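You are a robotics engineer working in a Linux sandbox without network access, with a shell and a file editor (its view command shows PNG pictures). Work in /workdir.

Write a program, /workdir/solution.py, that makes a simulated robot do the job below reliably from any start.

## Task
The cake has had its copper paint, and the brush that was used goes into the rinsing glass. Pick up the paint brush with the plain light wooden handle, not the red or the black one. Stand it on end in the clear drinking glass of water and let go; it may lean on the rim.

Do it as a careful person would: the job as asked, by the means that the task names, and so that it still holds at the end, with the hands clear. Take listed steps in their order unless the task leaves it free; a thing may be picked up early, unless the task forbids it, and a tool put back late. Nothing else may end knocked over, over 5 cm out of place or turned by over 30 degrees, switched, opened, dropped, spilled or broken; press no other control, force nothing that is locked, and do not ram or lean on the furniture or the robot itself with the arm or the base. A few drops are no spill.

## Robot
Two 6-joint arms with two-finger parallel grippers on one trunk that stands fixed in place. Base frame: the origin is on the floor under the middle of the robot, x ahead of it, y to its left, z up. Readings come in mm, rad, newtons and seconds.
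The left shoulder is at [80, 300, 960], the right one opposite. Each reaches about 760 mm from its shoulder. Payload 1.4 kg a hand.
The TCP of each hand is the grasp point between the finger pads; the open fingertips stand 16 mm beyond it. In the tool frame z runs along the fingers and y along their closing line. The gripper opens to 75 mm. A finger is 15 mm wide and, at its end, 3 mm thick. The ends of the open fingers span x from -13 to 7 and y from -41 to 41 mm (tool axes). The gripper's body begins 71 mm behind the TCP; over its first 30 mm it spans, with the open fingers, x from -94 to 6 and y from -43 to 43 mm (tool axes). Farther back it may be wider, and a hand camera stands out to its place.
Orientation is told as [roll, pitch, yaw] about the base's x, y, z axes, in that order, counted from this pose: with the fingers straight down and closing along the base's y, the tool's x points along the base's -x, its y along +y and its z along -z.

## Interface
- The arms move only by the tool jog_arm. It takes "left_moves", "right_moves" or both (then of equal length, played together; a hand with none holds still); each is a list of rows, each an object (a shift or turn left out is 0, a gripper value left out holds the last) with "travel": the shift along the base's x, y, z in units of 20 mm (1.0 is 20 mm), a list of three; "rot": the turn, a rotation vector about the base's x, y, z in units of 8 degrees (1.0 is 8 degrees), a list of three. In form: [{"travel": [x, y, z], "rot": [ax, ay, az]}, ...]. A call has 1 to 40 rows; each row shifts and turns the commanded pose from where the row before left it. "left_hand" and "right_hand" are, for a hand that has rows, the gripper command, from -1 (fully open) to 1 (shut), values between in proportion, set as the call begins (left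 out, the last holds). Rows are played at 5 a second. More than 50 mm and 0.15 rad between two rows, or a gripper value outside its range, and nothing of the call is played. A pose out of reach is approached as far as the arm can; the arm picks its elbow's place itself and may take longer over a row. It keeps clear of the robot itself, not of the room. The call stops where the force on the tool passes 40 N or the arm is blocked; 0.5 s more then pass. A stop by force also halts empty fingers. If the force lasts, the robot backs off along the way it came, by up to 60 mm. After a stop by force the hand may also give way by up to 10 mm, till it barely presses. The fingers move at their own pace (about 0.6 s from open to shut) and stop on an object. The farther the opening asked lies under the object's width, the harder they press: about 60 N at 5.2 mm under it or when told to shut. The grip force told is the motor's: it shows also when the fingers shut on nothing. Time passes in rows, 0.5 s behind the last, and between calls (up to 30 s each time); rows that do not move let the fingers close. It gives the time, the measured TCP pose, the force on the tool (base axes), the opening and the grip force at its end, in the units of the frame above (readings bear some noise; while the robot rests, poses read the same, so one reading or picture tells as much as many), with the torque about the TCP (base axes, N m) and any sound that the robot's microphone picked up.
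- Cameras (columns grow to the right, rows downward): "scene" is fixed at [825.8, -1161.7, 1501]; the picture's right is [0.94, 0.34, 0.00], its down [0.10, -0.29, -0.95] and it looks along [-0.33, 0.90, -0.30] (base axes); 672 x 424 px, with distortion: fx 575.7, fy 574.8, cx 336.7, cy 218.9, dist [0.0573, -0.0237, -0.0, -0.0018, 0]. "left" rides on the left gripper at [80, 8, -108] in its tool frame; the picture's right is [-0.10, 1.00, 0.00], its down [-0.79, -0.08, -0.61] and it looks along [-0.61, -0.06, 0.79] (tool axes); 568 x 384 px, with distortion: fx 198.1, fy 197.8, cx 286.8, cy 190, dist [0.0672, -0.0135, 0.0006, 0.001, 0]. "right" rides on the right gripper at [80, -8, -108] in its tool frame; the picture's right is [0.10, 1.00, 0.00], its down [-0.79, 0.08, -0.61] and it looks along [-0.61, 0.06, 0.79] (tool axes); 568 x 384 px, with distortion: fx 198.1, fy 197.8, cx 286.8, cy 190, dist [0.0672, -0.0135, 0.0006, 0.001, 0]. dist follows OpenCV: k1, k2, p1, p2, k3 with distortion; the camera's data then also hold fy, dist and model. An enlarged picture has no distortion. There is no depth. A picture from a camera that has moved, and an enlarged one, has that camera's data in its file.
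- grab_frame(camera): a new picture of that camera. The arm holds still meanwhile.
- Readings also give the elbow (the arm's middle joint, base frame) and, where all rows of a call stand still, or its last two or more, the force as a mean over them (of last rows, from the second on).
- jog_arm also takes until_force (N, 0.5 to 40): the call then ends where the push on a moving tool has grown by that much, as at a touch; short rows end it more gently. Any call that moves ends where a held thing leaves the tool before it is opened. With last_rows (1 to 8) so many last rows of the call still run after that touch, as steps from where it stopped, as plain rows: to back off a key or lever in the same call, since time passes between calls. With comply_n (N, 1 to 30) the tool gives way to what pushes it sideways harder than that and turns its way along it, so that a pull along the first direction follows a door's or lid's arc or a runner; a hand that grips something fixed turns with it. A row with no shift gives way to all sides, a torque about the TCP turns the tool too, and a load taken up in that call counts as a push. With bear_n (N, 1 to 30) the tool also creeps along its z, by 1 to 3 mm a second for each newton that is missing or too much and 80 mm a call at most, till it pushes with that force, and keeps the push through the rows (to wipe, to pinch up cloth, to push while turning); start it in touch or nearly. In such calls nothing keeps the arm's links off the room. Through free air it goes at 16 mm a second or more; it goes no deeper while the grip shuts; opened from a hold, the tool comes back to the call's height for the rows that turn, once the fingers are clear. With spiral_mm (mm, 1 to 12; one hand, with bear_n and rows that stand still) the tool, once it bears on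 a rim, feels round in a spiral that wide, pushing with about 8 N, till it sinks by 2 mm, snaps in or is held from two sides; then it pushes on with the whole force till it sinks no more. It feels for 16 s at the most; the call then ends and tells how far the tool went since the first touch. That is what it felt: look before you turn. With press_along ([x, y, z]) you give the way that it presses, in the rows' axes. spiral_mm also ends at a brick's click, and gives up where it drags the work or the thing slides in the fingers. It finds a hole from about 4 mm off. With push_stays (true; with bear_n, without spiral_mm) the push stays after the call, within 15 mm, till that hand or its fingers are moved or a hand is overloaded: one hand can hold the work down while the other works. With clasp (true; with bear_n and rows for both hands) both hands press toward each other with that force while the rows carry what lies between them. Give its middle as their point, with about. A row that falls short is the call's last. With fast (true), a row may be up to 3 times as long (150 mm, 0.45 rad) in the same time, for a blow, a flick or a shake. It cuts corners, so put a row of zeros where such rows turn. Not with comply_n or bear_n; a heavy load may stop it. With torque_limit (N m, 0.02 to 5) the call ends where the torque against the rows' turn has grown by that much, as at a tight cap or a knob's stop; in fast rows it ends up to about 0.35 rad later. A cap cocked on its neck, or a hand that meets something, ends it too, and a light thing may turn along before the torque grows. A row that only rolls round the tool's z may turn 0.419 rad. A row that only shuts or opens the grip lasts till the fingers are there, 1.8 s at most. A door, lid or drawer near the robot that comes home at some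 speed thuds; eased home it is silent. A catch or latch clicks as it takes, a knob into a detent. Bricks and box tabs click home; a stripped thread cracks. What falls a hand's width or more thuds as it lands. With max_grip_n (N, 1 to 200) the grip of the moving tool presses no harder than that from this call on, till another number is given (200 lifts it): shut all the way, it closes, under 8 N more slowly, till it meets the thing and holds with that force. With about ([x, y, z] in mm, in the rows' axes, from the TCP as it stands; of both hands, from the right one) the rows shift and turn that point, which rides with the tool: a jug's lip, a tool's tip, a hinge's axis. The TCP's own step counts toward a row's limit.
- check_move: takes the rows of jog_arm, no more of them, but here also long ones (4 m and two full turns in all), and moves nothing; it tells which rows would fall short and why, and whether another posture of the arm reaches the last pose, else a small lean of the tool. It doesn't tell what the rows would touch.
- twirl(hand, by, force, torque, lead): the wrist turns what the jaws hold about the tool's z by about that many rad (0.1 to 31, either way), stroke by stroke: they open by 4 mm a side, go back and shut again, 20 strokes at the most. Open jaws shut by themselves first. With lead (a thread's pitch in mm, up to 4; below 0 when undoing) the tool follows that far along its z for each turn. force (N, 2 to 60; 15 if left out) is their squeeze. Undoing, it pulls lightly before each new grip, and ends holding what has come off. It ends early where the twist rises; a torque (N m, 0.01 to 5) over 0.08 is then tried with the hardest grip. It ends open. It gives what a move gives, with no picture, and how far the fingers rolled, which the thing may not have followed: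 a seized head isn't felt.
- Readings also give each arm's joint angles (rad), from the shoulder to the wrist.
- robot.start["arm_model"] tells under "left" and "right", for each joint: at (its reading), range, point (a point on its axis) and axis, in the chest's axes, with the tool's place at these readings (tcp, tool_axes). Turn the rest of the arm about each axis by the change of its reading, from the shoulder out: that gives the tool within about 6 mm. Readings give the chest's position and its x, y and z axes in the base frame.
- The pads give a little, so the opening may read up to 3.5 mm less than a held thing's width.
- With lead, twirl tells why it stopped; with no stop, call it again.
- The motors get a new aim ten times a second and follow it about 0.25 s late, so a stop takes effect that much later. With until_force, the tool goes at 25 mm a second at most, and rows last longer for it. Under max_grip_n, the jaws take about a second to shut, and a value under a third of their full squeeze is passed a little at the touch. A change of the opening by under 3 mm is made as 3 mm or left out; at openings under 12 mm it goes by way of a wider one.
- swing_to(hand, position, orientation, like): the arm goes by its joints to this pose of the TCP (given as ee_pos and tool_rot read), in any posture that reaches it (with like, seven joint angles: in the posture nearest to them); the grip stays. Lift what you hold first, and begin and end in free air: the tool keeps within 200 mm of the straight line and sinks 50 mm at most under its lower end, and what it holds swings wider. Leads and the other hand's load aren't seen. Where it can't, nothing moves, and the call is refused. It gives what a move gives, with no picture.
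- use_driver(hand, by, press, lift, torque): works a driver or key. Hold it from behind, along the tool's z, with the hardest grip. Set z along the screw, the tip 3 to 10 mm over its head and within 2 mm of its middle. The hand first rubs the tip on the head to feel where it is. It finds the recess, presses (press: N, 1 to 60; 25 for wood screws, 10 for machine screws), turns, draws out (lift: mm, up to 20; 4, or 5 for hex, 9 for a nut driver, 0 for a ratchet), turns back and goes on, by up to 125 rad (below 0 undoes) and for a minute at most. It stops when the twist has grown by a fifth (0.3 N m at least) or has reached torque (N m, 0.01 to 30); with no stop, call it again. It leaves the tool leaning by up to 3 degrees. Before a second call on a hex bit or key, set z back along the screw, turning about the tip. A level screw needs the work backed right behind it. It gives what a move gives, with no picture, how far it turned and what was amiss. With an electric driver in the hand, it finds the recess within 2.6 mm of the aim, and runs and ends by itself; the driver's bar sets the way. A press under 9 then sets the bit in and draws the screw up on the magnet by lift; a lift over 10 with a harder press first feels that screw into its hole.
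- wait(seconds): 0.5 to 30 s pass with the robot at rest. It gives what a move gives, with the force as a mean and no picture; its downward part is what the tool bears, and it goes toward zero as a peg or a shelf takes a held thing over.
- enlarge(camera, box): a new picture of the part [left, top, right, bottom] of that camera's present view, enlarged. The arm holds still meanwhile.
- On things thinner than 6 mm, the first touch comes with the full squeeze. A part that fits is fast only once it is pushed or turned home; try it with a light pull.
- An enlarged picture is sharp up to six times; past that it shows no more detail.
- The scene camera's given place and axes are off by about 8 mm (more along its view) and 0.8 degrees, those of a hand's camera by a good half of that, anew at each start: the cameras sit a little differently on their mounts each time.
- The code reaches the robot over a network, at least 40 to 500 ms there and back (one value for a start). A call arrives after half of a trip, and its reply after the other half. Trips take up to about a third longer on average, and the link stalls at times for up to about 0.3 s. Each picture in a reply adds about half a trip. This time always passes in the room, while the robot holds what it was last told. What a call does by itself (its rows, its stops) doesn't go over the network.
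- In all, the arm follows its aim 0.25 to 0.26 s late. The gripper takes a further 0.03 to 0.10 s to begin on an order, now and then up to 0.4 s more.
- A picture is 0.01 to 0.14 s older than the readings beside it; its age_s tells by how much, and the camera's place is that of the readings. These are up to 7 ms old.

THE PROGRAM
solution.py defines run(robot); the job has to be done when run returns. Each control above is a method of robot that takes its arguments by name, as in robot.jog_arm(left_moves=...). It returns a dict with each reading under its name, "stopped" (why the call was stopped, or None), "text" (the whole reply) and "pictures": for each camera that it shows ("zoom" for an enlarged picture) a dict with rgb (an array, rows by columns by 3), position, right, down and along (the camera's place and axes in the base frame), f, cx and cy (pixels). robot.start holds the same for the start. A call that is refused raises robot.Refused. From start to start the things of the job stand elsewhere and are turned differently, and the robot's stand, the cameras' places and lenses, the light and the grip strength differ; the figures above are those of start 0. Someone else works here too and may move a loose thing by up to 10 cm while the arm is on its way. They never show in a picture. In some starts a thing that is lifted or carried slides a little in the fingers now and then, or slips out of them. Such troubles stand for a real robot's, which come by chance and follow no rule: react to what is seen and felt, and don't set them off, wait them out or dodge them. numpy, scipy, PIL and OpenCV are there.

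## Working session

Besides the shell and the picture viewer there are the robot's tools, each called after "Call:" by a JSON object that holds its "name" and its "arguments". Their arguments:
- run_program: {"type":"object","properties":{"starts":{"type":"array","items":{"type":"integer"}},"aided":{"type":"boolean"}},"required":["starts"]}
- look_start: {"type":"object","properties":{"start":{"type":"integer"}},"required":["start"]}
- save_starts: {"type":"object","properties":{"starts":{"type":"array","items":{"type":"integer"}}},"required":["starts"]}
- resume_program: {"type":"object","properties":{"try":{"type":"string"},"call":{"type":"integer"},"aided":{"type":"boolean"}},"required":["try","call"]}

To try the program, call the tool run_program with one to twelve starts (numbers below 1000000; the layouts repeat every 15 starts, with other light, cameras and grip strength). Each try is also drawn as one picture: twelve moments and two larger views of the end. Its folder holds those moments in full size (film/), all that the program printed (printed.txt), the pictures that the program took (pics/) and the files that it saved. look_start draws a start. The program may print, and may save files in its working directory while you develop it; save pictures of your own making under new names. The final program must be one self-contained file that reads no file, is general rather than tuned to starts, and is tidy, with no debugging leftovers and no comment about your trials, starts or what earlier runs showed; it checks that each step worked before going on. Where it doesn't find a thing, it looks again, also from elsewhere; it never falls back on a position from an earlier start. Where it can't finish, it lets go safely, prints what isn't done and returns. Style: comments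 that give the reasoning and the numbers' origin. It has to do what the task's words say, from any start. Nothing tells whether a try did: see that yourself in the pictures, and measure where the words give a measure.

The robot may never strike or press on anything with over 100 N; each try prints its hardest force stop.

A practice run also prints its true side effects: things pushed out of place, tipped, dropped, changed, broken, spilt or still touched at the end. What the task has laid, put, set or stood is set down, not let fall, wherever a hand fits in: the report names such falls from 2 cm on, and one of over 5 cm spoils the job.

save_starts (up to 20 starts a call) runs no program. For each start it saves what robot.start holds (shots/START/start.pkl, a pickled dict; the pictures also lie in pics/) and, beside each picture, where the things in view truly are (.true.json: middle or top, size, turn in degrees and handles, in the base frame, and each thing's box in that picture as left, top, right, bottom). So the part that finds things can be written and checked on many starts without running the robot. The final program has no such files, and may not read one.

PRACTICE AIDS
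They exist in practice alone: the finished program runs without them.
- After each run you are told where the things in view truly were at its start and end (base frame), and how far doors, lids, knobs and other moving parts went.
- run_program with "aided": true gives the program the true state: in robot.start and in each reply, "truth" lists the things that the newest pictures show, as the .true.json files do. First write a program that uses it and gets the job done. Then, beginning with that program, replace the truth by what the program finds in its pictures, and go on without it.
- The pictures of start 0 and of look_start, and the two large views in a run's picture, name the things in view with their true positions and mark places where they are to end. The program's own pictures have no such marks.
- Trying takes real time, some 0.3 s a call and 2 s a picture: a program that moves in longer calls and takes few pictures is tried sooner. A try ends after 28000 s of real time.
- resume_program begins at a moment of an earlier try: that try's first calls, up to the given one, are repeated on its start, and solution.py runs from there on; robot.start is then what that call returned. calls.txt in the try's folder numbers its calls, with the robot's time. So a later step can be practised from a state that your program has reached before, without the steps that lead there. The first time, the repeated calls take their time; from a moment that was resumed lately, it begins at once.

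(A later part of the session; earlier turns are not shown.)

View /workdir/pics/a.png

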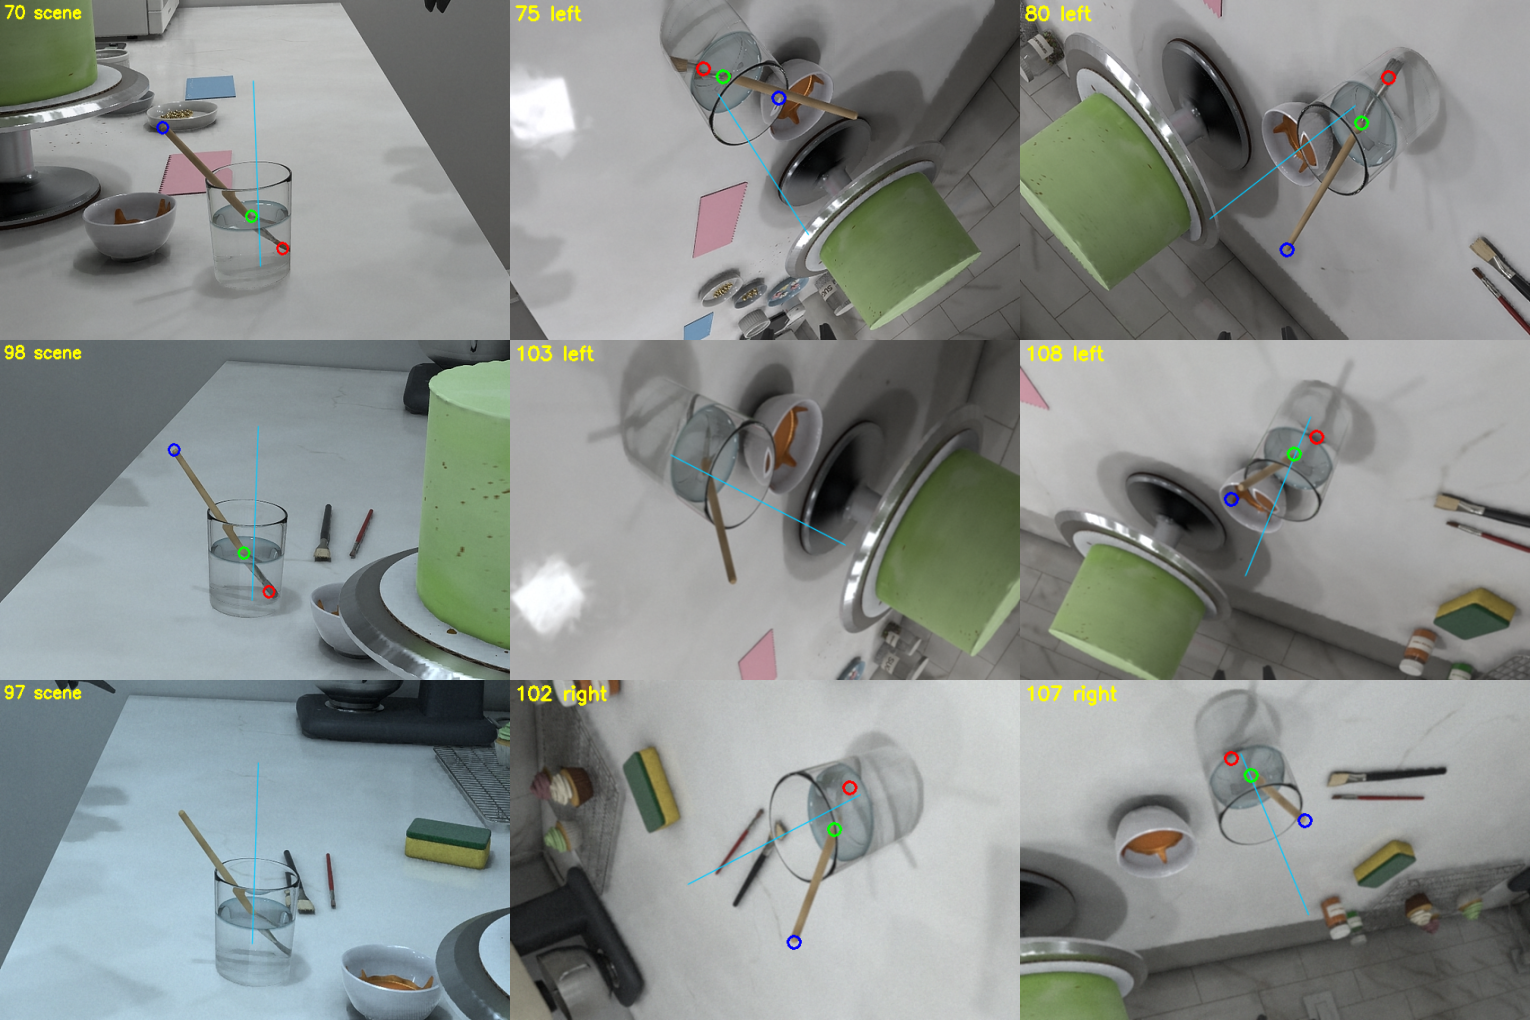

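```bash
cd /workdir && ls && cat build.sh && wc -l src/*.py && cat src/head.py src/kin.py src/cam.py src/plan.py
```

```text
__pycache__
build.sh
dev.py
last.py
pics
runs
shots
show.py
solution.py
src
start0
summ.sh
t1.py
t10.py
t11.py
t12.py
t13.py
t14.py
t15.py
t2.py
t3.py
t4.py
t5.py
t6.py
t7.py
t8.py
t9.py
tab.py
cd /workdir/src
if [ "$1" = dev ]; then cat head.py kin.py cam.py plan.py glass.py brush.py eyes.py arm.py job.py dev_log.py > ../solution.py
else cat head.py kin.py cam.py plan.py glass.py brush.py eyes.py arm.py job.py | grep -v '^ *INFO(' > ../solution.py; fi
python3 -m py_compile ../solution.py && wc -l ../solution.py
   73 src/arm.py
  120 src/brush.py
   83 src/cam.py
   57 src/dev_log.py
   54 src/dev_truth.py
   54 src/exp1.py
   97 src/exp2.py
  137 src/eyes.py
   83 src/glass.py
   23 src/head.py
  270 src/job.py
  108 src/kin.py
  239 src/plan.py
 1398 total
from collections import namedtuple
from itertools import combinations, product

import cv2
import numpy as np
from scipy.ndimage import uniform_filter1d
from scipy.optimize import least_squares
from scipy.spatial.transform import Rotation as Rot

# Sizes of the room's things, in mm.
COUNTER = 914.0          # a standard 36 inch worktop; the fingertips feel for it before a grip
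GLASS_R = 40.0           # the tumbler's outer radius at the rim
RIM = COUNTER + 92.0
LIP_R = 39.3             # the middle of the dark line that the rim makes
WATER, WATER_R = COUNTER + 52.5, 35.0   # the water's surface
GLASS_FLOOR = COUNTER + 10.0
BRUSH_R = 4.0
BRUSH_LEN = 172.0        # bristle tip to the end of the handle
BRISTLE_END, COLLAR = 20.0, 47.0   # from the tip to the two ends of the ferrule
LYING = COUNTER + BRUSH_R

UP = np.array([0.0, 0.0, 1.0])
FINGERS_DOWN = np.diag([-1.0, 1.0, -1.0])   # tool axes at roll = pitch = yaw = 0


# ---------------------------------------------------------------- geometry

def unit(v):
    v = np.asarray(v, float)
    return v / np.linalg.norm(v, axis=-1, keepdims=True)


def level(heading):
    """The level unit vector of a heading in degrees."""
    return np.array([np.cos(np.radians(heading)), np.sin(np.radians(heading)), 0.0])


def bearing(v):
    return np.degrees(np.arctan2(v[1], v[0]))


def turn(axis, degrees):
    """Rotation matrix about a unit axis; a stack of them for an array of angles."""
    return Rot.from_rotvec(np.multiply.outer(np.radians(degrees), np.asarray(axis, float))).as_matrix()


def rotvec(matrix):
    return Rot.from_matrix(matrix).as_rotvec()


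def tool_axes(heading, pitch):
    """Fingers down, then raised by pitch toward the heading (degrees)."""
    return turn(UP, heading) @ turn((0, 1, 0), -pitch) @ FINGERS_DOWN


def between(a, b, part):
    """The pose that lies this part of the way from pose a to pose b."""
    rot = Rot.from_rotvec(part * rotvec(b[1] @ a[1].T)).as_matrix() @ a[1]
    return a[0] + part * (b[0] - a[0]), rot


def spread(places, target):
    """The widest angle (degrees) at which the sight lines from these places cross."""
    rays = unit(np.reshape(places, (-1, 3)) - target)
    return np.degrees(np.arccos(np.abs(rays @ rays.T).min(initial=1.0).clip(0.0, 1.0)))


class Chain:
    """One arm's kinematics, from robot.start["arm_model"].

    The arm is a turntable, three parallel hinges and a wrist whose two axes cross,
    so each pose has one elbow-up posture, and that comes in closed form.
    """

    def __init__(self, start, hand):
        model = start["arm_model"][hand]
        origin = np.array(start["chest position"], float)
        chest = np.array(start["chest axes"], float).T
        self.used = [i for i, axis in enumerate(model["axis"]) if np.linalg.norm(axis) > 0.5]
        self.low, self.high = np.array(model["range"])[self.used].T
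        self.at = np.array(model["at"])[self.used]
        self.points = origin + np.array(model["point"])[self.used] @ chest.T
        self.axes = unit(np.array(model["axis"])[self.used] @ chest.T)
        self.tcp = origin + chest @ model["tcp"]
        self.tool = Rot.from_matrix(chest @ np.array(model["tool_axes"]).T).as_matrix()

        self.base = self.points[0]
        wrist = self.points[5] + self.axes[5] * ((self.points[4] - self.points[5]) @ self.axes[5])
        self.wrist = self.tool.T @ (wrist - self.tcp)
        out = level(bearing(wrist - self.base))
        # In the arm's upright plane a point is written as reach + i * height.
        flat = [complex((p - self.base) @ out, (p - self.base)[2]) for p in (*self.points[1:4], wrist)]
        self.shoulder, self.links = flat[0], np.diff(flat)
        side = np.cross(UP, out)
        self.signs = np.sign([self.axes[0] @ UP, *(self.axes[1:4] @ side),
                              np.cross(self.axes[4], self.tool[:, 2]) @ side,
                              self.axes[5] @ self.tool[:, 2]])
        self.zero = self.at - self.signs * self.angles(self.tcp, self.tool)

    def angles(self, pos, rot):
        """The six joints' geometric angles for poses (stacks allowed); NaN beyond the reach."""
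        x, z = rot[..., 0], rot[..., 2]
        wrist = pos + rot @ self.wrist - self.base
        out = unit(wrist * (1.0, 1.0, 0.0))
        side = np.cross(UP, out)
        upper, fore, last = np.abs(self.links)
        pitch = np.arctan2(z[..., 2], np.sum(z * out, -1))
        span = np.sum(wrist * out, -1) + 1j * wrist[..., 2] - last * np.exp(1j * pitch) - self.shoulder
        with np.errstate(invalid="ignore"):
            bend = np.arccos((np.abs(span) ** 2 - upper ** 2 - fore ** 2) / (2 * upper * fore))
        lift = np.angle(span) + np.arctan2(fore * np.sin(bend), upper + fore * np.cos(bend))
        belly = unit(np.cross(side, z))   # where the tool's x points with the wrist unrolled
        roll = np.arctan2(np.sum(np.cross(belly, x) * z, -1), np.sum(belly * x, -1))
        return np.stack([np.arctan2(out[..., 1], out[..., 0]), -lift, bend, lift - bend - pitch,
                         np.arcsin(np.clip(np.sum(z * side, -1), -1, 1)), roll], -1)

    def inverse(self, pos, rot):
        return self.zero + self.signs * self.angles(pos, rot)

    def margin(self, pos, rot):
        """Distance (rad) of the poses from the nearest joint limit; below 0 when out of reach."""
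        q = self.inverse(pos, rot)
        return np.nan_to_num(np.minimum(q - self.low, self.high - q).min(-1), nan=-9.0)

    def forward(self, q):
        """TCP and tool axes for a stack of postures."""
        pos, rot = self.tcp, self.tool
        for point, axis, angle in zip(self.points[::-1], self.axes[::-1], (q - self.at).T[::-1]):
            step = turn(axis, np.degrees(angle))
            pos, rot = point + np.einsum("...ij,...j->...i", step, pos - point), step @ rot
        return pos, rot


# ---------------------------------------------------------------- pictures

class View:
    """A picture with its camera's pose and lens; whole is the view that it was enlarged from."""

    def __init__(self, picture, camera, whole=None):
        self.camera = camera
        rgb = np.asarray(picture["rgb"], np.float32)
        self.size = np.array(rgb.shape[1::-1])
        self.position = np.array(picture["position"], float)
        axes = np.array([picture["right"], picture["down"], picture["along"]], float).T
        self.axes = Rot.from_matrix(axes).as_matrix()
        self.f = np.array([picture["f"], picture.get("fy") or picture["f"]], float)
        self.centre = np.array([picture["cx"], picture["cy"]], float)
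        dist = picture.get("dist")
        self.dist = np.zeros(5) if dist is None else np.array(dist, float)
        # How far the true pose may be from the given one (mm, degrees), by the data sheet:
        # about 8 mm and 0.8 degrees in all for the scene, 2 to 6 degrees for a hand.
        self.doubt = np.repeat((6.0, 0.6) if camera == "scene" else (7.0, 2.5), 3)

        # Ratios of the colour channels don't change with the light. The room is mostly white
        # and grey, so the brighter half of the whole picture gives the camera's cast.
        logs = np.log(cv2.GaussianBlur(rgb, (0, 0), 0.7) + 10.0)
        self.light = logs.mean(2)
        ratios = logs[..., :2] - logs[..., 1:]
        self.cast = whole.cast if whole else np.median(ratios[self.light >= np.median(self.light)], 0)
        self.red, self.yellow = (ratios[..., i] - self.cast[i] for i in (0, 1))
        # The robot's black parts have under a third of the counter's light.
        self.dark = whole.dark if whole else np.percentile(self.light, 85) - 1.1

    def project(self, points, fix=None):
        """Pixels of base-frame points, far outside the picture for those behind the lens.

        fix corrects the camera's pose: a shift in mm and a rotation vector in degrees.
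        """
        position, axes = self.position, self.axes
        if fix is not None:
            position, axes = position + fix[:3], turn(fix[3:], 1.0) @ axes
        local = (np.asarray(points, float) - position) @ axes
        depth = np.maximum(local[..., 2], 1e-3)
        x, y = local[..., 0] / depth, local[..., 1] / depth
        r2 = np.minimum(x * x + y * y, 4.0)   # the lens polynomial folds back beyond the corners
        k1, k2, p1, p2, k3 = self.dist
        gain = 1.0 + r2 * (k1 + r2 * (k2 + r2 * k3))
        u = x * gain + 2 * p1 * x * y + p2 * (r2 + 2 * x * x)
        v = y * gain + 2 * p2 * x * y + p1 * (r2 + 2 * y * y)
        pixels = np.stack([u, v], -1) * self.f + self.centre
        return np.where(local[..., 2:] > 10.0, np.clip(pixels, -9999.0, 9999.0), -9999.0)

    def scale(self, point):
        """Pixels a millimetre at a point."""
        return self.f[0] / np.linalg.norm(point - self.position)

    def shows(self, pixels):
        return np.all((pixels >= 1.0) & (pixels <= self.size - 2.0), -1)

    def box(self, points, pad):
        """The part of the picture that holds the points with pad mm round them, or None."""
        points = np.asarray(points, float)
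        pad += 2.5 * np.radians(self.doubt[3]) * np.linalg.norm(points[0] - self.position)
        pixels = self.project(points)
        reach = pad * self.f[0] / np.maximum((points - self.position) @ self.axes[:, 2:], 50.0)
        low = np.maximum((pixels - reach).min(0), 0.0)
        high = np.minimum((pixels + reach).max(0), self.size)
        return [int(v) for v in (*low, *high)] if (high - low).min() > 20 else None


def sample(image, pixels):
    """The image's values at a two-dimensional array of pixels."""
    return cv2.remap(image, pixels.astype(np.float32), None, cv2.INTER_LINEAR,
                     borderMode=cv2.BORDER_REPLICATE)


def smooth(image, sigma):
    return cv2.GaussianBlur(image, (0, 0), max(sigma, 0.1))


def sheet(origin, along, across, reach, width, step=1.0):
    """A grid of points round the origin: rows run along, columns across, step mm apart."""
    a, b = (np.arange(-round(half / step), round(half / step) + 1) * step for half in (reach, width))
    return origin + a[:, None, None] * along + b[None, :, None] * across


# ---------------------------------------------------------------- planning

# A brush is its bristle tip and the unit vector from there up the handle.
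Brush = namedtuple("Brush", "tip axis")
# A grip: the TCP's pose, its distance from the tip, and whether it can stand the brush up.
Grasp = namedtuple("Grasp", "cost arm pos rot station direct")

PINCH = np.array([-3.0, 0.0, 11.0])   # tool frame: mid-finger, a handle's radius from the tips
CAMERA = np.array([80.0, 0.0, -108.0])
PICK_OPENING = 32.0                   # leaves 12 mm a side round the handle
HOVER = 45.0                          # the close look is taken from this far back along the fingers
LEAN = 24.0                           # degrees; brings the handle within about 12 mm of the rim
ENTRY = RIM + 25.0                    # height of the bristle tip before it goes in


def brush_points(brush, count=12):
    return brush.tip + np.outer(np.linspace(0.0, BRUSH_LEN, count), brush.axis)


def into_tool(brush, pos, rot):
    return Brush(rot.T @ (brush.tip - pos), rot.T @ brush.axis)


def from_tool(held, pos, rot):
    return Brush(pos + rot @ held.tip, rot @ held.axis)


def hand_outline(opening):
    """Points round the fingers, the body, the motor and the camera (tool frame)."""
    half = opening / 2
    # Cross-sections as z, least x, most x, half width: the data sheet's spans, and the
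    # fingers' taper as the cameras show it.
    cuts = np.array([(16, -13, 7, half + 3), (-10, -25, 7, half + 10), (-40, -60, 7, half + 26),
                     (-70, -94, 7, max(half + 30, 55)), (-100, -94, 7, 55), (-140, -75, -11, 32)])
    points = [(x, y, z) for x in (72, 104) for y in (-22, 0, 22) for z in (-102, -134)]
    for z in (16, 3, -10, -25, -40, -55, -70, -100, -140):
        back, front, wide = (np.interp(-z, -cuts[:, 0], cuts[:, i]) for i in (1, 2, 3))
        points += [(x, y, z) for x in np.linspace(back, front, 3) for y in (-wide, 0, wide)]
    return np.array(points, float)


def placed(points, pos, rot):
    """Tool-frame points in the base frame, for one pose or a stack of them."""
    return pos[..., None, :] + np.einsum("...ij,kj->...ki", rot, points)


def gap_to(points, obstacles):
    """Least distance of the points from upright cylinders given as (x, y, radius, top)."""
    gaps = []
    for x, y, radius, top in obstacles:
        aside = np.hypot(points[..., 0] - x, points[..., 1] - y) - radius
        above = points[..., 2] - top
        gaps.append(np.where(above > 0, np.hypot(np.maximum(aside, 0), above), aside).min(-1))
    return np.min(gaps, 0)


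def shortfall(value, wanted, scale):
    """A cost that is zero once the value is as large as wanted."""
    return (np.maximum(wanted - value, 0.0) / scale) ** 2


def tip_in_glass(glass, axis, z):
    """Where the tip belongs at height z: near the middle, drawn away from the lean as it sinks."""
    side = unit(axis * (1.0, 1.0, 0.0))
    return np.r_[glass[:2], z] + side * np.interp(z, (GLASS_FLOOR, RIM), (-12.0, 6.0))


def plan_stand(arm, held, glass, leans=(LEAN,)):
    """Cost and tool axes for standing the held brush in the glass; (inf, None) if out of reach.

    The fingers point away from the arm's base, with the camera under them. The brush had
    best lean away from the hand, which can then draw back without meeting it; a glass at
    the end of the reach calls for another side.
    """
    heading = bearing(glass - arm.chain.base)
    across = unit(np.cross(held.axis, np.cross((0.0, 1.0, 0.0), held.axis)))
    inside = np.c_[held.axis, across, np.cross(held.axis, across)]
    outline = hand_outline(PICK_OPENING)
    best = (np.inf, None)
    for lean, toward, swerve in product(leans, range(-135, 181, 45), (0, -15, 15)):
        axis = np.cos(np.radians(lean)) * UP + np.sin(np.radians(lean)) * level(heading + toward)
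        side = unit(np.cross(axis, np.cross(level(heading + swerve + 90), axis)))
        rot = np.c_[axis, side, np.cross(axis, side)] @ inside.T
        stops = np.array([tip_in_glass(glass, axis, z) for z in (ENTRY, GLASS_FLOOR)]) - rot @ held.tip
        margin = arm.chain.margin(stops + 12.0 * level(heading), np.array([rot, rot])).min()
        hand = placed(outline, stops[1], rot)
        gap = min(gap_to(hand, [(*glass[:2], GLASS_R, RIM)]), hand[:, 2].min() - COUNTER)
        if margin > 0.05 and gap > 10.0:
            cost = (shortfall(gap, 35.0, 12.0) + shortfall(margin, 0.4, 0.4) + 0.5 * abs(toward) / 180
                    + (swerve / 30) ** 2 + ((lean - LEAN) / 10.0) ** 2 + shortfall(-abs(heading), -35.0, 15.0))
            best = min(best, (cost, rot), key=lambda option: option[0])
    return best


def grasp_options(arm, brush, obstacles, slants, rolls, stations, flip):
    """Reachable grips across the handle as (cost, pos, rot, slant, station).

    Straight down the hand reaches only 430 mm, so it may slant along the handle and roll
    round it. Roll is the worse: it lifts one fingertip off the counter.
    """
    x = brush.axis * (1.0 if flip else -1.0)
    upright = np.c_[x, np.cross(-UP, x), -UP]
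    slant, roll, station = (g.ravel() for g in np.meshgrid(slants, rolls, stations))
    rot = turn(x, roll) @ turn(upright[:, 1], slant) @ upright
    pos = brush.tip + np.outer(station, brush.axis) - rot @ PINCH
    margin = np.minimum(arm.chain.margin(pos + 12.0 * UP, rot),
                        arm.chain.margin(pos - HOVER * rot[:, :, 2], rot))
    keep = margin > 0.06
    slant, roll, station, rot, pos, margin = (a[keep] for a in (slant, roll, station, rot, pos, margin))
    hand = placed(hand_outline(PICK_OPENING), pos, rot)
    gap = gap_to(hand, obstacles)
    body = hand[:, hand_outline(PICK_OPENING)[:, 2] < -30, 2].min(-1) - COUNTER
    cost = ((roll / 10.0) ** 2 + (slant / 25.0) ** 2 + shortfall(margin, 0.25, 0.15)
            + shortfall(gap, 30.0, 10.0) + shortfall(body, 30.0, 10.0))
    return [option for option, fits in zip(zip(cost, pos, rot, slant, station), (gap > 5) & (body > 12))
            if fits]


def direct_grasp(arms, brush, glass, obstacles, stand_costs, coarse=False):
    """The best grip from which the brush can be stood up, or None.

    The bristles must point to the camera's side of the hand, which is the lower side once
    the fingers are level, and the grip must be 116 mm or more from the tip to stay over the rim.
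    """
    best = None
    for arm in arms:
        grid = ((0, 10), (0,), (138,)) if coarse else (range(-20, 26, 5), range(-25, 26, 5), (116, 127, 138))
        for cost, pos, rot, slant, station in grasp_options(arm, brush, obstacles, *grid, flip=False):
            cost += ((138 - station) / 25.0) ** 2
            if best is None or cost < best.cost:
                key = (arm.hand, slant, station)
                if key not in stand_costs:
                    stand_costs[key] = plan_stand(arm, into_tool(brush, pos, rot), glass)[0]
                cost += stand_costs[key]
                if cost < (best.cost if best else np.inf):
                    best = Grasp(cost, arm, pos, rot, station, True)
    return best


def plan_grasp(arms, brush, glass, obstacles, detour):
    """The best grip, counting a set-down and second grip as costing detour; or None."""
    options = [direct_grasp(arms, brush, glass, obstacles, {})]
    for arm, flip in product(arms, (False, True)):
        for cost, pos, rot, _, station in grasp_options(arm, brush, obstacles, range(-40, 31, 5),
                                                        range(-35, 36, 5), range(60, 151, 15), flip):
            cost += detour + ((station - 95) / 50.0) ** 2
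            options.append(Grasp(cost, arm, pos, rot, station, False))
    return min(filter(None, options), key=lambda grasp: grasp.cost, default=None)


def plan_set_down(arms, grasp, brush, glass, obstacles, room):
    """A pose that lays the gripped brush where a direct grip is easy, or None.

    room(points) tells how far the points are from anything but bare counter.
    """
    held = into_tool(brush, grasp.pos, grasp.rot)
    middle = brush.tip + BRUSH_LEN / 2 * brush.axis
    outline = hand_outline(PICK_OPENING)
    stand_costs, best = {}, (np.inf, None)
    moves = product(range(-160, 161, 20), range(-160, 161, 20), range(-150, 151, 15))
    for effort, dx, dy, angle in sorted((np.hypot(dx, dy) / 120 + abs(angle) / 120, dx, dy, angle)
                                        for dx, dy, angle in moves):
        if effort > best[0]:
            break
        spin = turn(UP, angle)
        pos, rot = middle + (dx, dy, 0.0) + spin @ (grasp.pos - middle), spin @ grasp.rot
        if grasp.arm.chain.margin(pos - HOVER * rot[:, 2], rot) < 0.08 or grasp.arm.chain.margin(pos, rot) < 0.08:
            continue
        laid = from_tool(held, pos, rot)
        gap = min(room(brush_points(laid)), gap_to(brush_points(laid), obstacles) - 20.0,
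                  gap_to(placed(outline, pos, rot), obstacles))
        again = gap > 25.0 and direct_grasp(arms, laid, glass, obstacles, stand_costs, coarse=True)
        if again:
            cost = effort + again.cost + shortfall(gap, 50.0, 25.0)
            best = min(best, (cost, (pos, rot)), key=lambda option: option[0])
    return best[1]


def plan_perch(arm, glass, crowd, taken):
    """A pose in which the free hand's camera has the glass and the air above it, or None.

    It looks down steeply, so that bare counter is behind the rim, and from well aside of the
    places taken before. crowd holds points that the other hand will occupy.
    """
    target = glass + 45.0 * UP
    best = (np.inf, None)
    for aside, dip, roll in product(range(20, 91, 10), (22, 28, 34), range(-120, 121, 30)):
        # The fingers fill one half of the picture. The other half's middle lies 14 degrees
        # off the fingers' direction; the wrist rolls round that line as its limits demand.
        sight = tool_axes(-arm.side * aside, 90.0 - dip)
        rot = sight @ turn(UP, roll) @ turn((0, 1, 0), 14.0)
        eye = target - 420.0 * sight[:, 2]
        pos = eye - rot @ CAMERA
        margin = arm.chain.margin(pos, rot)
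        fresh = min(spread([eye, place], glass) for place in taken)
        if margin > 0.08 and fresh > 12.0:
            gap = np.linalg.norm(placed(hand_outline(0.0), pos, rot)[:, None] - crowd, axis=-1).min()
            cost = (shortfall(fresh, 45.0, 15.0) + shortfall(gap, 140.0, 30.0) + shortfall(margin, 0.25, 0.2)
                    + ((aside - 55) / 30) ** 2 + ((dip - 30) / 8) ** 2 + (roll / 150) ** 2
                    + shortfall(-eye[0], -480.0, 40.0))   # tall things stand at the counter's back
            if gap > 80.0:
                best = min(best, (cost, (pos, rot)), key=lambda option: option[0])
    return best[1]


def plan_route(arm, goal, obstacles, held=None):
    """Poses from where the arm is to the goal, by its joints, clear of obstacles and counter.

    The variants arch the path by drawing the shoulder back, and swing early or late.
    """
    chain = arm.chain
    if chain.margin(*goal) < -0.03:
        raise Setback(f"the {arm.hand} arm can't reach {np.round(goal[0])}")
    start = chain.inverse(arm.pos, arm.rot) if chain.margin(arm.pos, arm.rot) > -0.1 else arm.q
    end = chain.inverse(*goal)
    points = hand_outline(PICK_OPENING)
    if held:
        points = np.vstack([points, brush_points(held)])
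    t = np.linspace(0.0, 1.0, 25)[:, None]
    best = (np.inf, None)
    for arch, swing, roll in product((0.0, 0.12, 0.25, 0.4), (1.0, 0.5, 2.0), (1.0, 0.5, 2.0)):
        timing = np.array([swing, 1.0, 1.0, 1.0, roll, roll])
        pace = np.where(timing < 1, 1 - (1 - t) ** (1 / timing), t ** timing)
        q = start + (end - start) * pace
        q[:, 1] -= chain.signs[1] * arch * np.sin(np.pi * t[:, 0])
        pos, rot = chain.forward(np.clip(q, chain.low, chain.high))
        swept = placed(points, pos, rot)
        gap, height = gap_to(swept, obstacles), swept[..., 2].min(-1) - COUNTER
        cost = (shortfall(gap.min(), min(45.0, gap[0], gap[-1]), 8.0) + 3.0 * arch
                + shortfall(height.min(), min(30.0, height[0], height[-1]), 4.0)
                + 0.2 * (swing != 1) + 0.2 * (roll != 1))
        if held:   # stay over the counter, so that a brush that slips out doesn't reach the floor
            ahead = swept[:, -12:, 0].mean(-1)
            cost += shortfall(ahead.min(), min(ahead[0], ahead[-1]), 25.0)
        if cost < best[0]:
            best = (cost, list(zip(pos[1:-1], rot[1:-1])) + [goal])
    return best[1]
```

```bash
cd /workdir && cat src/glass.py src/brush.py
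```

```text
# ---------------------------------------------------------------- finding the glass

def sight_angles(points):
    """Azimuth and elevation (rad) of points given relative to the camera."""
    return np.stack([np.arctan2(points[..., 1], points[..., 0]),
                     np.arctan2(points[..., 2], np.hypot(points[..., 0], points[..., 1]))], -1)


def sight_line(azimuth, elevation):
    return np.stack(np.broadcast_arrays(np.cos(azimuth) * np.cos(elevation),
                                        np.sin(azimuth) * np.cos(elevation), np.sin(elevation)), -1)


def glass_outline(distance, eye_height, roll):
    """The rim and the water's edge of a glass this far off, for a camera rolled by so many degrees.

    Each comes as sight angles from the rim's middle, with the outward normals.
    """
    middle = sight_angles(np.array([distance, 0.0, RIM - eye_height]))
    squeeze = np.array([np.cos(middle[1]), 1.0])   # an azimuth's arc shrinks off the horizon
    loops = []
    for radius, z, count in ((LIP_R, RIM, 28), (WATER_R, WATER, 20)):
        a = np.linspace(0.0, 2 * np.pi, count, endpoint=False)
        ring = np.c_[distance + radius * np.cos(a), radius * np.sin(a), np.full(count, z - eye_height)]
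        loop = ((sight_angles(ring) - middle) * squeeze) @ turn(UP, roll)[:2, :2]
        normal = unit((np.roll(loop, -1, 0) - np.roll(loop, 1, 0))[:, ::-1] * (1.0, -1.0))
        normal *= np.sign(np.sum(normal * (loop - loop.mean(0))))
        loops += [loop / squeeze, normal / squeeze]
    return loops


def within(value, full, last):
    """1 from full on, below 0 for the wrong sign, and falling again beyond last."""
    return np.clip(np.minimum(value / full, 3.0 - 2.0 * value / last), -0.5, 1.0)


def match_glass(view, centre, reach, rolls=(0.0,)):
    """The best match of the glass within reach mm of centre, as (score up to 1, its rim's middle).

    Clear glass shows as a thin dark rim, and below it the water's surface, darker than its
    surroundings and slightly teal. In a panorama about the upright these look the same at every
    azimuth, so one template serves for each distance. It may sit as much too high or too low
    as the camera may be tilted.
    """
    offset = np.r_[centre[:2], RIM] - view.position
    middle, span = np.hypot(*offset[:2]), np.linalg.norm(offset)
    slack = np.radians(3.0 * view.doubt[3])
    cell = max(0.9 / span, 0.7 / view.f[0])    # rad; a millimetre where the pixels allow it
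    gap = max(2.8 / span, 1.8 / view.f[0])     # rad; just clear of a line's blur
    near, far = max(middle - reach, 0.45 * middle), middle + reach
    border = 70.0 / near
    half = np.arcsin(min(reach / middle, 0.9)) + slack + border
    azimuths = np.arctan2(offset[1], offset[0]) + np.arange(-half, half, cell)
    elevations = np.arange(np.arctan2(offset[2], near) - slack - border,
                           np.arctan2(offset[2], far) + slack + border, cell)
    lines = sight_line(azimuths[None, :], elevations[:, None])
    pixels = view.project(view.position + span * lines)
    light = sample(smooth(view.light, 0.5 * cell * view.f[0]), pixels)
    tint = sample(smooth(-view.red - view.yellow / 2, cell * view.f[0]), pixels)
    clear = view.shows(pixels) & (light > view.dark)

    best = (0.0, centre)
    for distance, roll in product(np.exp(np.arange(np.log(near), np.log(far), 0.03)), rolls):
        rim, off_rim, water, off_water = glass_outline(distance, view.position[2], roll)
        elevation = np.arctan2(offset[2], distance)
        top, bottom = (int((elevation + side * slack - elevations[0]) / cell) for side in (-1, 1))
        left, right = int(border / cell), len(azimuths) - int(border / cell)

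        def at(image, probes):
            return np.array([image[top + j:bottom + j, left + i:right + i]
                             for i, j in np.round(probes / cell).astype(int)])

        line = np.minimum(at(light, rim + gap * off_rim), at(light, rim - gap * off_rim)) - at(light, rim)
        step = at(light, water + 0.7 * gap * off_water) - at(light, water - 0.7 * gap * off_water)
        teal = at(tint, water - gap * off_water) - at(tint, water + 1.5 * gap * off_water)
        score = (0.5 * np.clip(line / 0.06, -0.3, 1.0).mean(0) + 0.25 * within(step, 0.05, 0.4).mean(0)
                 + 0.25 * within(teal, 0.04, 0.17).mean(0)) * at(clear, water - gap * off_water).mean(0)
        j, i = np.unravel_index(score.argmax(), score.shape)
        if score[j, i] > best[0]:
            best = (score[j, i], view.position + np.hypot(distance, offset[2]) * lines[top + j, left + i])
    return best


# ---------------------------------------------------------------- finding the brush

# A point of the brush as one camera has it: mm from the tip, a point on the sight line,
# and whether a landmark there pins it lengthwise.
Mark = namedtuple("Mark", "station point pinned")


def warmth(view):
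    """About 0.25 on light wood, more on copper; near 0 on red, black, green, steel and white."""
    return np.maximum(np.minimum(1.5 * view.red, view.yellow), 0.0)


def lying_guesses(view, centre, reach):
    """The three best thin wood-coloured streaks on the counter, as brushes either way round."""
    warm = warmth(view)
    size = 2 * int(np.clip(9.0 * view.scale(centre), 4, 20)) + 1
    thin = cv2.morphologyEx(warm, cv2.MORPH_TOPHAT, np.ones((size, size), np.uint8))
    thin = np.maximum(2.0 * thin - warm, 0.0)   # leaves out the grain of a wooden floor
    step = 3.0
    points = sheet(np.r_[centre[:2], LYING], level(0), level(90), reach, reach, step)
    pixels = view.project(points)
    streak = sample(np.clip(np.minimum(thin / 0.08, 4.0 - warm / 0.1), 0.0, 1.0), pixels) * view.shows(pixels)
    headings = np.arange(0, 180, 4)
    layers = []
    for heading in headings:
        kernel = np.zeros((41, 41), np.float32)
        end = np.round(level(heading)[1::-1] * 55.0 / step * 16).astype(int)   # the wood's length
        cv2.line(kernel, (320 - end).tolist(), (320 + end).tolist(), 1.0, shift=4)
        layers.append(cv2.filter2D(streak, -1, kernel / kernel.sum(), borderType=cv2.BORDER_CONSTANT))
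    # A streak fits one heading far better than the others; the smear of a tall thing doesn't.
    score, guesses = np.max(layers, 0) - np.mean(layers, 0), []
    while len(guesses) < 3 and score.max() > 0.2:
        i, j = np.unravel_index(score.argmax(), score.shape)
        axis = level(headings[np.argmax([layer[i, j] for layer in layers])])
        guesses.append(Brush(points[i, j] - BRUSH_LEN / 2 * axis, axis))
        score[np.linalg.norm(points - points[i, j], axis=-1) < 90.0] = 0.0
    return guesses


def ridge(strip):
    """How far a band as wide as the handle stands above both its sides; strips run down the rows."""
    band = uniform_filter1d(strip, 5, axis=1)
    return band - np.maximum(np.roll(band, 10, 1), np.roll(band, -10, 1))


def warm_line(view, warm, guess, shift, swing):
    """A strip of points, 25 mm wide, along the strongest warm line near the guess.

    It lies in the plane through the guess that best faces the camera.
    """
    middle = guess.tip + BRUSH_LEN / 2 * guess.axis
    across = unit(np.cross(guess.axis, middle - view.position))
    best = (-1.0, None)
    for angle in np.radians(np.arange(-swing, swing + 0.1, 1.0)):
        c, s = np.cos(angle), np.sin(angle)
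        points = sheet(middle, c * guess.axis + s * across, c * across - s * guess.axis,
                       0.7 * BRUSH_LEN + shift, shift + 12)
        pixels = view.project(points)
        line = np.maximum(ridge(sample(warm, pixels)), 0.0) * view.shows(pixels)
        score = uniform_filter1d(line / (line + 0.25), int(BRUSH_LEN), axis=0, mode="constant").max(0)[12:-12]
        if score.max() > best[0]:
            best = (score.max(), points[:, score.argmax():score.argmax() + 25])
    return best[1]


def trace_brush(view, guess, shift, swing, stranger=False):
    """Marks of the brush within shift mm and swing degrees of the guess, or None.

    Its bands tell where it lies along the line: copper bristles, a bare ferrule, then wood.
    A stranger may lie either way round, and has to show all three.
    """
    warm = smooth(warmth(view), 0.6 * view.scale(guess.tip))
    strip = warm_line(view, warm, guess, shift, swing)
    pixels = view.project(strip)
    wood, red = (ridge(sample(image, pixels))[:, 12] for image in (warm, np.maximum(view.red, 0.0)))
    seen = view.shows(pixels[:, 12]) & ((sample(view.light, pixels)[:, 12] > view.dark) | (wood > 0.1))
    tone = min(np.sort(wood * seen)[-25], 0.22)
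    if tone < 0.1:
        return None
    wood = np.clip(wood / tone, 0.0, 1.0) - 0.45
    copper = np.clip(red / tone - 1.0, -0.3, 0.7)   # the paint is over twice as red as the wood

    # Try every place and foreshortening; what the fingers hide counts neither way.
    sums = np.c_[np.zeros(3), np.cumsum([wood * seen, copper * seen, seen], 1)]
    start, scale = np.meshgrid(np.arange(-60.0, len(wood) + 60.0), np.exp(np.arange(-0.7, 0.55, 0.015)))
    if stranger:
        start, scale = np.vstack([start, start]), np.vstack([scale, -scale])

    def band(first, last):
        """The sums of wood, copper and visible length between two stations."""
        a, b = (np.array([np.interp(start + scale * station, np.arange(len(row)), row) for row in sums])
                for station in (first, last))
        return (b - a) * np.sign(scale)

    bristles, handle = band(0.0, BRISTLE_END), band(COLLAR, BRUSH_LEN)
    fit = bristles[0] + bristles[1] + handle[0] - 15.0 * np.log(np.abs(scale)) ** 2
    start, scale = start.flat[fit.argmax()], scale.flat[fit.argmax()]
    bristles, ferrule, handle = (band(*ends) / abs(scale) for ends in
                                 ((0.0, BRISTLE_END), (BRISTLE_END, COLLAR), (COLLAR, BRUSH_LEN)))
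    INFO(tone=tone, scale=scale, bristles=bristles, ferrule=ferrule, handle=handle)
    if handle[2] < 25.0 or handle[0] < 0.25 * handle[2] or ferrule[0] > 3.0:
        return None
    if stranger and (bristles[1] < 5.0 or handle[2] < 60.0 or handle[1] > 0.2 * handle[2]):
        return None
    step = strip[1, 12] - strip[0, 12]
    marks = [Mark(station, strip[0, 12] + (start + scale * station - 0.5) * step,
                  band(station - 6.0, station + 6.0)[2] > 11.0 * abs(scale))
             for station in (0.0, COLLAR, BRUSH_LEN)]
    return marks if any(mark.pinned for mark in marks) else None


def on_counter(view, marks):
    """The lying brush that one camera's marks stand for."""
    rays = np.array([mark.point - view.position for mark in marks])
    points = view.position + rays * (LYING - view.position[2]) / rays[:, 2:]
    axis = unit(points[-1] - points[0])
    tips = [point - mark.station * axis for point, mark in zip(points, marks) if mark.pinned]
    return Brush(np.mean(tips, 0), axis)
```

```bash
cd /workdir && cat src/eyes.py src/arm.py
```

```text
# ---------------------------------------------------------------- putting views together

# What one camera saw: a point on the sight line through the rim's middle, and the brush's marks.
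Sighting = namedtuple("Sighting", "view rim marks")
Scene = namedtuple("Scene", "glass brush fixes")


def locate(sightings, glass, brush, lying=False, pinch=None):
    """Fit glass, brush and the cameras' errors to the sightings; None if they disagree.

    A camera's error shifts glass and brush alike in its picture, so the one's place against the
    other comes out to a few millimetres. pinch is a point that the brush passes through.
    """
    def misses(x):
        centre, tip, axis = np.r_[x[:2], RIM], x[2:5], unit(x[5:8])
        out = [(x[:2] - glass[:2]) / 200.0, (tip - brush.tip) / 100.0, (x[5:8] - brush.axis) / 0.6]
        if lying:
            out.append([tip[2] - LYING, axis[2] * BRUSH_LEN])
        if pinch is not None:
            out.append(np.cross(pinch - tip, axis) / 6.0)
        for (view, rim, marks), fix in zip(sightings, x[8:].reshape(-1, 6)):
            out.append(fix / view.doubt)
            eye, spin = view.position + fix[:3], turn(fix[3:], 1.0)
            if rim is not None:
                out.append(np.cross(spin @ unit(rim - view.position), centre - eye) / 1.5)
            for mark in marks or ():
                ray = spin @ unit(mark.point - view.position)
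                aside = unit(np.cross(ray, axis))
                miss = tip + mark.station * axis - eye
                out.append([miss @ aside / 1.2, miss @ np.cross(aside, ray) / (2.5 if mark.pinned else 25.0)])
        return np.concatenate(out)

    first = np.r_[glass[:2], brush.tip, brush.axis, np.zeros(6 * len(sightings))]
    fit = least_squares(misses, first, x_scale="jac", max_nfev=60)
    INFO(chi=2 * fit.cost, fixes=fit.x[8:])
    if 2 * fit.cost > 25.0 + 8.0 * len(sightings):   # several times what chance would leave
        return None
    return Scene(np.r_[fit.x[:2], RIM], Brush(fit.x[2:5], unit(fit.x[5:8])), fit.x[8:].reshape(-1, 6))


def bare_counter(sightings, scene):
    """A function that tells how far some points are from anything but bare counter.

    Each view counts what is dark or coloured as taken, the drop beyond the edge included.
    The middle one of their answers is used, since an arm may hide a part from one of them.
    """
    middle = scene.brush.tip + BRUSH_LEN / 2 * scene.brush.axis
    step, reach = 4.0, 360.0
    points = sheet(np.r_[middle[:2], COUNTER], level(0), level(90), reach, reach, step)
    from_brush = np.linalg.norm(points[:, :, None] - brush_points(scene.brush, 20), axis=-1).min(-1)
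    maps = []
    for sighting, fix in zip(sightings, scene.fixes):
        view = sighting.view
        pixels = view.project(points, fix)
        light, red, yellow = (sample(image, pixels) for image in (view.light, view.red, view.yellow))
        plain = np.percentile(light[from_brush < 100.0], 60)
        bare = view.shows(pixels) & (light > plain - 0.3) & (np.abs(red) < 0.08) & (np.abs(yellow) < 0.12)
        bare = np.pad(bare | (from_brush < 24.0), 1).astype(np.uint8)
        maps.append(step * cv2.distanceTransform(bare, cv2.DIST_L2, 3)[1:-1, 1:-1])
    distance = np.sort(maps, 0)[len(maps) // 2]

    def room(places):
        cells = np.clip(np.round((places - points[0, 0])[:, :2] / step).astype(int), 0, len(distance) - 1)
        return distance[cells[:, 0], cells[:, 1]].min()

    INFO(room=distance, maps=maps, corner=points[0, 0])
    return room


class Eyes:
    """Takes the pictures: the whole view first, then enlarged parts for a sharp look."""

    WORKSPACE = (np.array([580.0, 0.0, COUNTER]), 400.0)   # middle and reach of the arms' counter

    def __init__(self, robot):
        self.robot = robot

    def grab(self, camera):
        return View(self.robot.grab_frame(camera=camera)["pictures"][camera], camera)

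    def zoom(self, view, points, pad):
        box = view.box(points, pad)
        if box is None:
            return view
        return View(self.robot.enlarge(camera=view.camera, box=box)["pictures"]["zoom"], view.camera, view)

    def rim(self, view, expected):
        """The rim's middle as this camera has it, or None; it may have been moved."""
        for reach in (30.0, 150.0) if expected is not None else (self.WORKSPACE[1],):
            centre = self.WORKSPACE[0] if expected is None else expected
            if reach > 30.0:
                centre = match_glass(view, centre, reach)[1]
            close = self.zoom(view, [centre, centre - 45.0 * UP], 55.0)
            score, rim = match_glass(close, centre, 45.0, view.doubt[3] * np.array([-1.3, 0.0, 1.3]))
            if score > 0.55:   # a bowl or a plate reaches 0.4
                return rim
        return None

    def lying(self, view, expected):
        """Marks of the wooden brush on the counter, or None."""
        region = self.WORKSPACE if expected is None else (expected.tip + BRUSH_LEN / 2 * expected.axis, 170.0)
        for guess in lying_guesses(view, *region):
            marks = trace_brush(self.zoom(view, brush_points(guess, 2), 20.0), guess, 45.0, 12.0, stranger=True)
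            if marks:
                return marks
        return None

    def survey(self, cameras, glass):
        """Sightings of the glass and the lying brush, with first guesses of where they are."""
        sightings, brush = [], None
        for camera in cameras:
            view = self.grab(camera)
            rim, marks = self.rim(view, glass), self.lying(view, brush)
            glass = rim if glass is None else glass
            brush = on_counter(view, marks) if brush is None and marks else brush
            sightings.append(Sighting(view, rim, marks))
        return sightings, glass, brush

    def upright(self, camera, glass, brush, swing):
        """A sighting of the glass together with the brush in or over it, or None."""
        view = self.grab(camera)
        rim = self.rim(view, glass)
        if rim is None:
            return None
        marks = trace_brush(self.zoom(view, brush_points(brush, 2), 45.0), brush, 60.0, swing)
        return Sighting(view, rim, marks) if marks else None

    def below(self, hand, brush):
        """The lying brush as the hovering hand's own camera has it, or None.

        That camera shares the hand's errors, so this is the place to send the hand to.
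        """
        view = self.grab(hand)
        marks = trace_brush(view, brush, 40.0, 16.0)
        return on_counter(view, marks) if marks else None


# ---------------------------------------------------------------- moving

class Setback(Exception):
    """A step didn't work; the hands are freed and the job starts over with a new look."""


class Arm:
    """Moves to absolute poses on top of jog_arm.

    Each move is counted from the measured pose. The soft joints trail their command by about
    as much after it as before, so this takes out their sag, and errors don't add up.
    """

    def __init__(self, robot, hand):
        self.robot, self.hand = robot, hand
        self.side = 1.0 if hand == "left" else -1.0
        self.chain = Chain(robot.start, hand)
        self.post = None   # the lookout at which it stands, or "perch" beside the glass
        self.read(robot.start)

    def read(self, reply):
        key = self.hand + "_"
        self.pos = np.array(reply[key + "ee_pos"], float)
        self.rot = Rot.from_euler("xyz", reply[key + "tool_rot"]).as_matrix() @ FINGERS_DOWN
        self.q = np.array(reply[key + "joint angles"], float)[self.chain.used]
        self.elbow = np.array(reply[key + "elbow"], float)
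        self.opening = float(reply[key + "opening"])
        self.force = np.array(reply[key + "contact_force"], float)

    def play(self, poses, opening=None):
        """Send the poses as rows; opening in mm, 0 to squeeze."""
        poses = [(self.pos, self.rot)] + poses
        rows = [{"travel": ((b[0] - a[0]) / 20.0).tolist(),
                 "rot": (rotvec(b[1] @ a[1].T) / np.radians(8.0)).tolist()} for a, b in zip(poses, poses[1:])]
        for first in range(0, len(rows), 40):
            order = {self.hand + "_moves": rows[first:first + 40]}
            if opening is not None:
                order[self.hand + "_hand"] = float(1.0 - 2.0 * opening / 75.0)
            reply = self.robot.jog_arm(**order)
            self.read(reply)
            if reply["stopped"]:
                raise Setback(reply["stopped"])

    def follow(self, path, speed, opening=None):
        """Run through closely spaced poses at up to speed mm a row, easing in and out."""
        path = [(self.pos, self.rot)] + path
        # A turn counts as the arc of a point 220 mm out, the length of the hand.
        steps = [max(np.linalg.norm(b[0] - a[0]), 220.0 * np.linalg.norm(rotvec(b[1] @ a[1].T)), 1e-6)
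                 for a, b in zip(path, path[1:])]
        marks = np.r_[0.0, np.cumsum(steps)]
        count = int(np.ceil(marks[-1] / speed)) + 2
        pace = np.minimum(np.minimum(np.arange(1, count + 1), np.arange(count, 0, -1)), 2.0)
        poses = []
        for mark in np.cumsum(pace) / pace.sum() * marks[-1]:
            i = min(max(np.searchsorted(marks, mark), 1), len(steps))
            poses.append(between(path[i - 1], path[i], (mark - marks[i - 1]) / steps[i - 1]))
        self.post = None
        self.play(poses, opening)

    def go(self, pos, rot=None, speed=12.0):
        self.follow([(pos, self.rot if rot is None else rot)], speed)

    def shift(self, step, speed=12.0):
        self.go(self.pos + step, None, speed)

    def rest(self):
        """Take fresh readings."""
        self.play([(self.pos, self.rot)])

    def grip(self, opening):
        self.play([(self.pos, self.rot)] * 4, opening)
```

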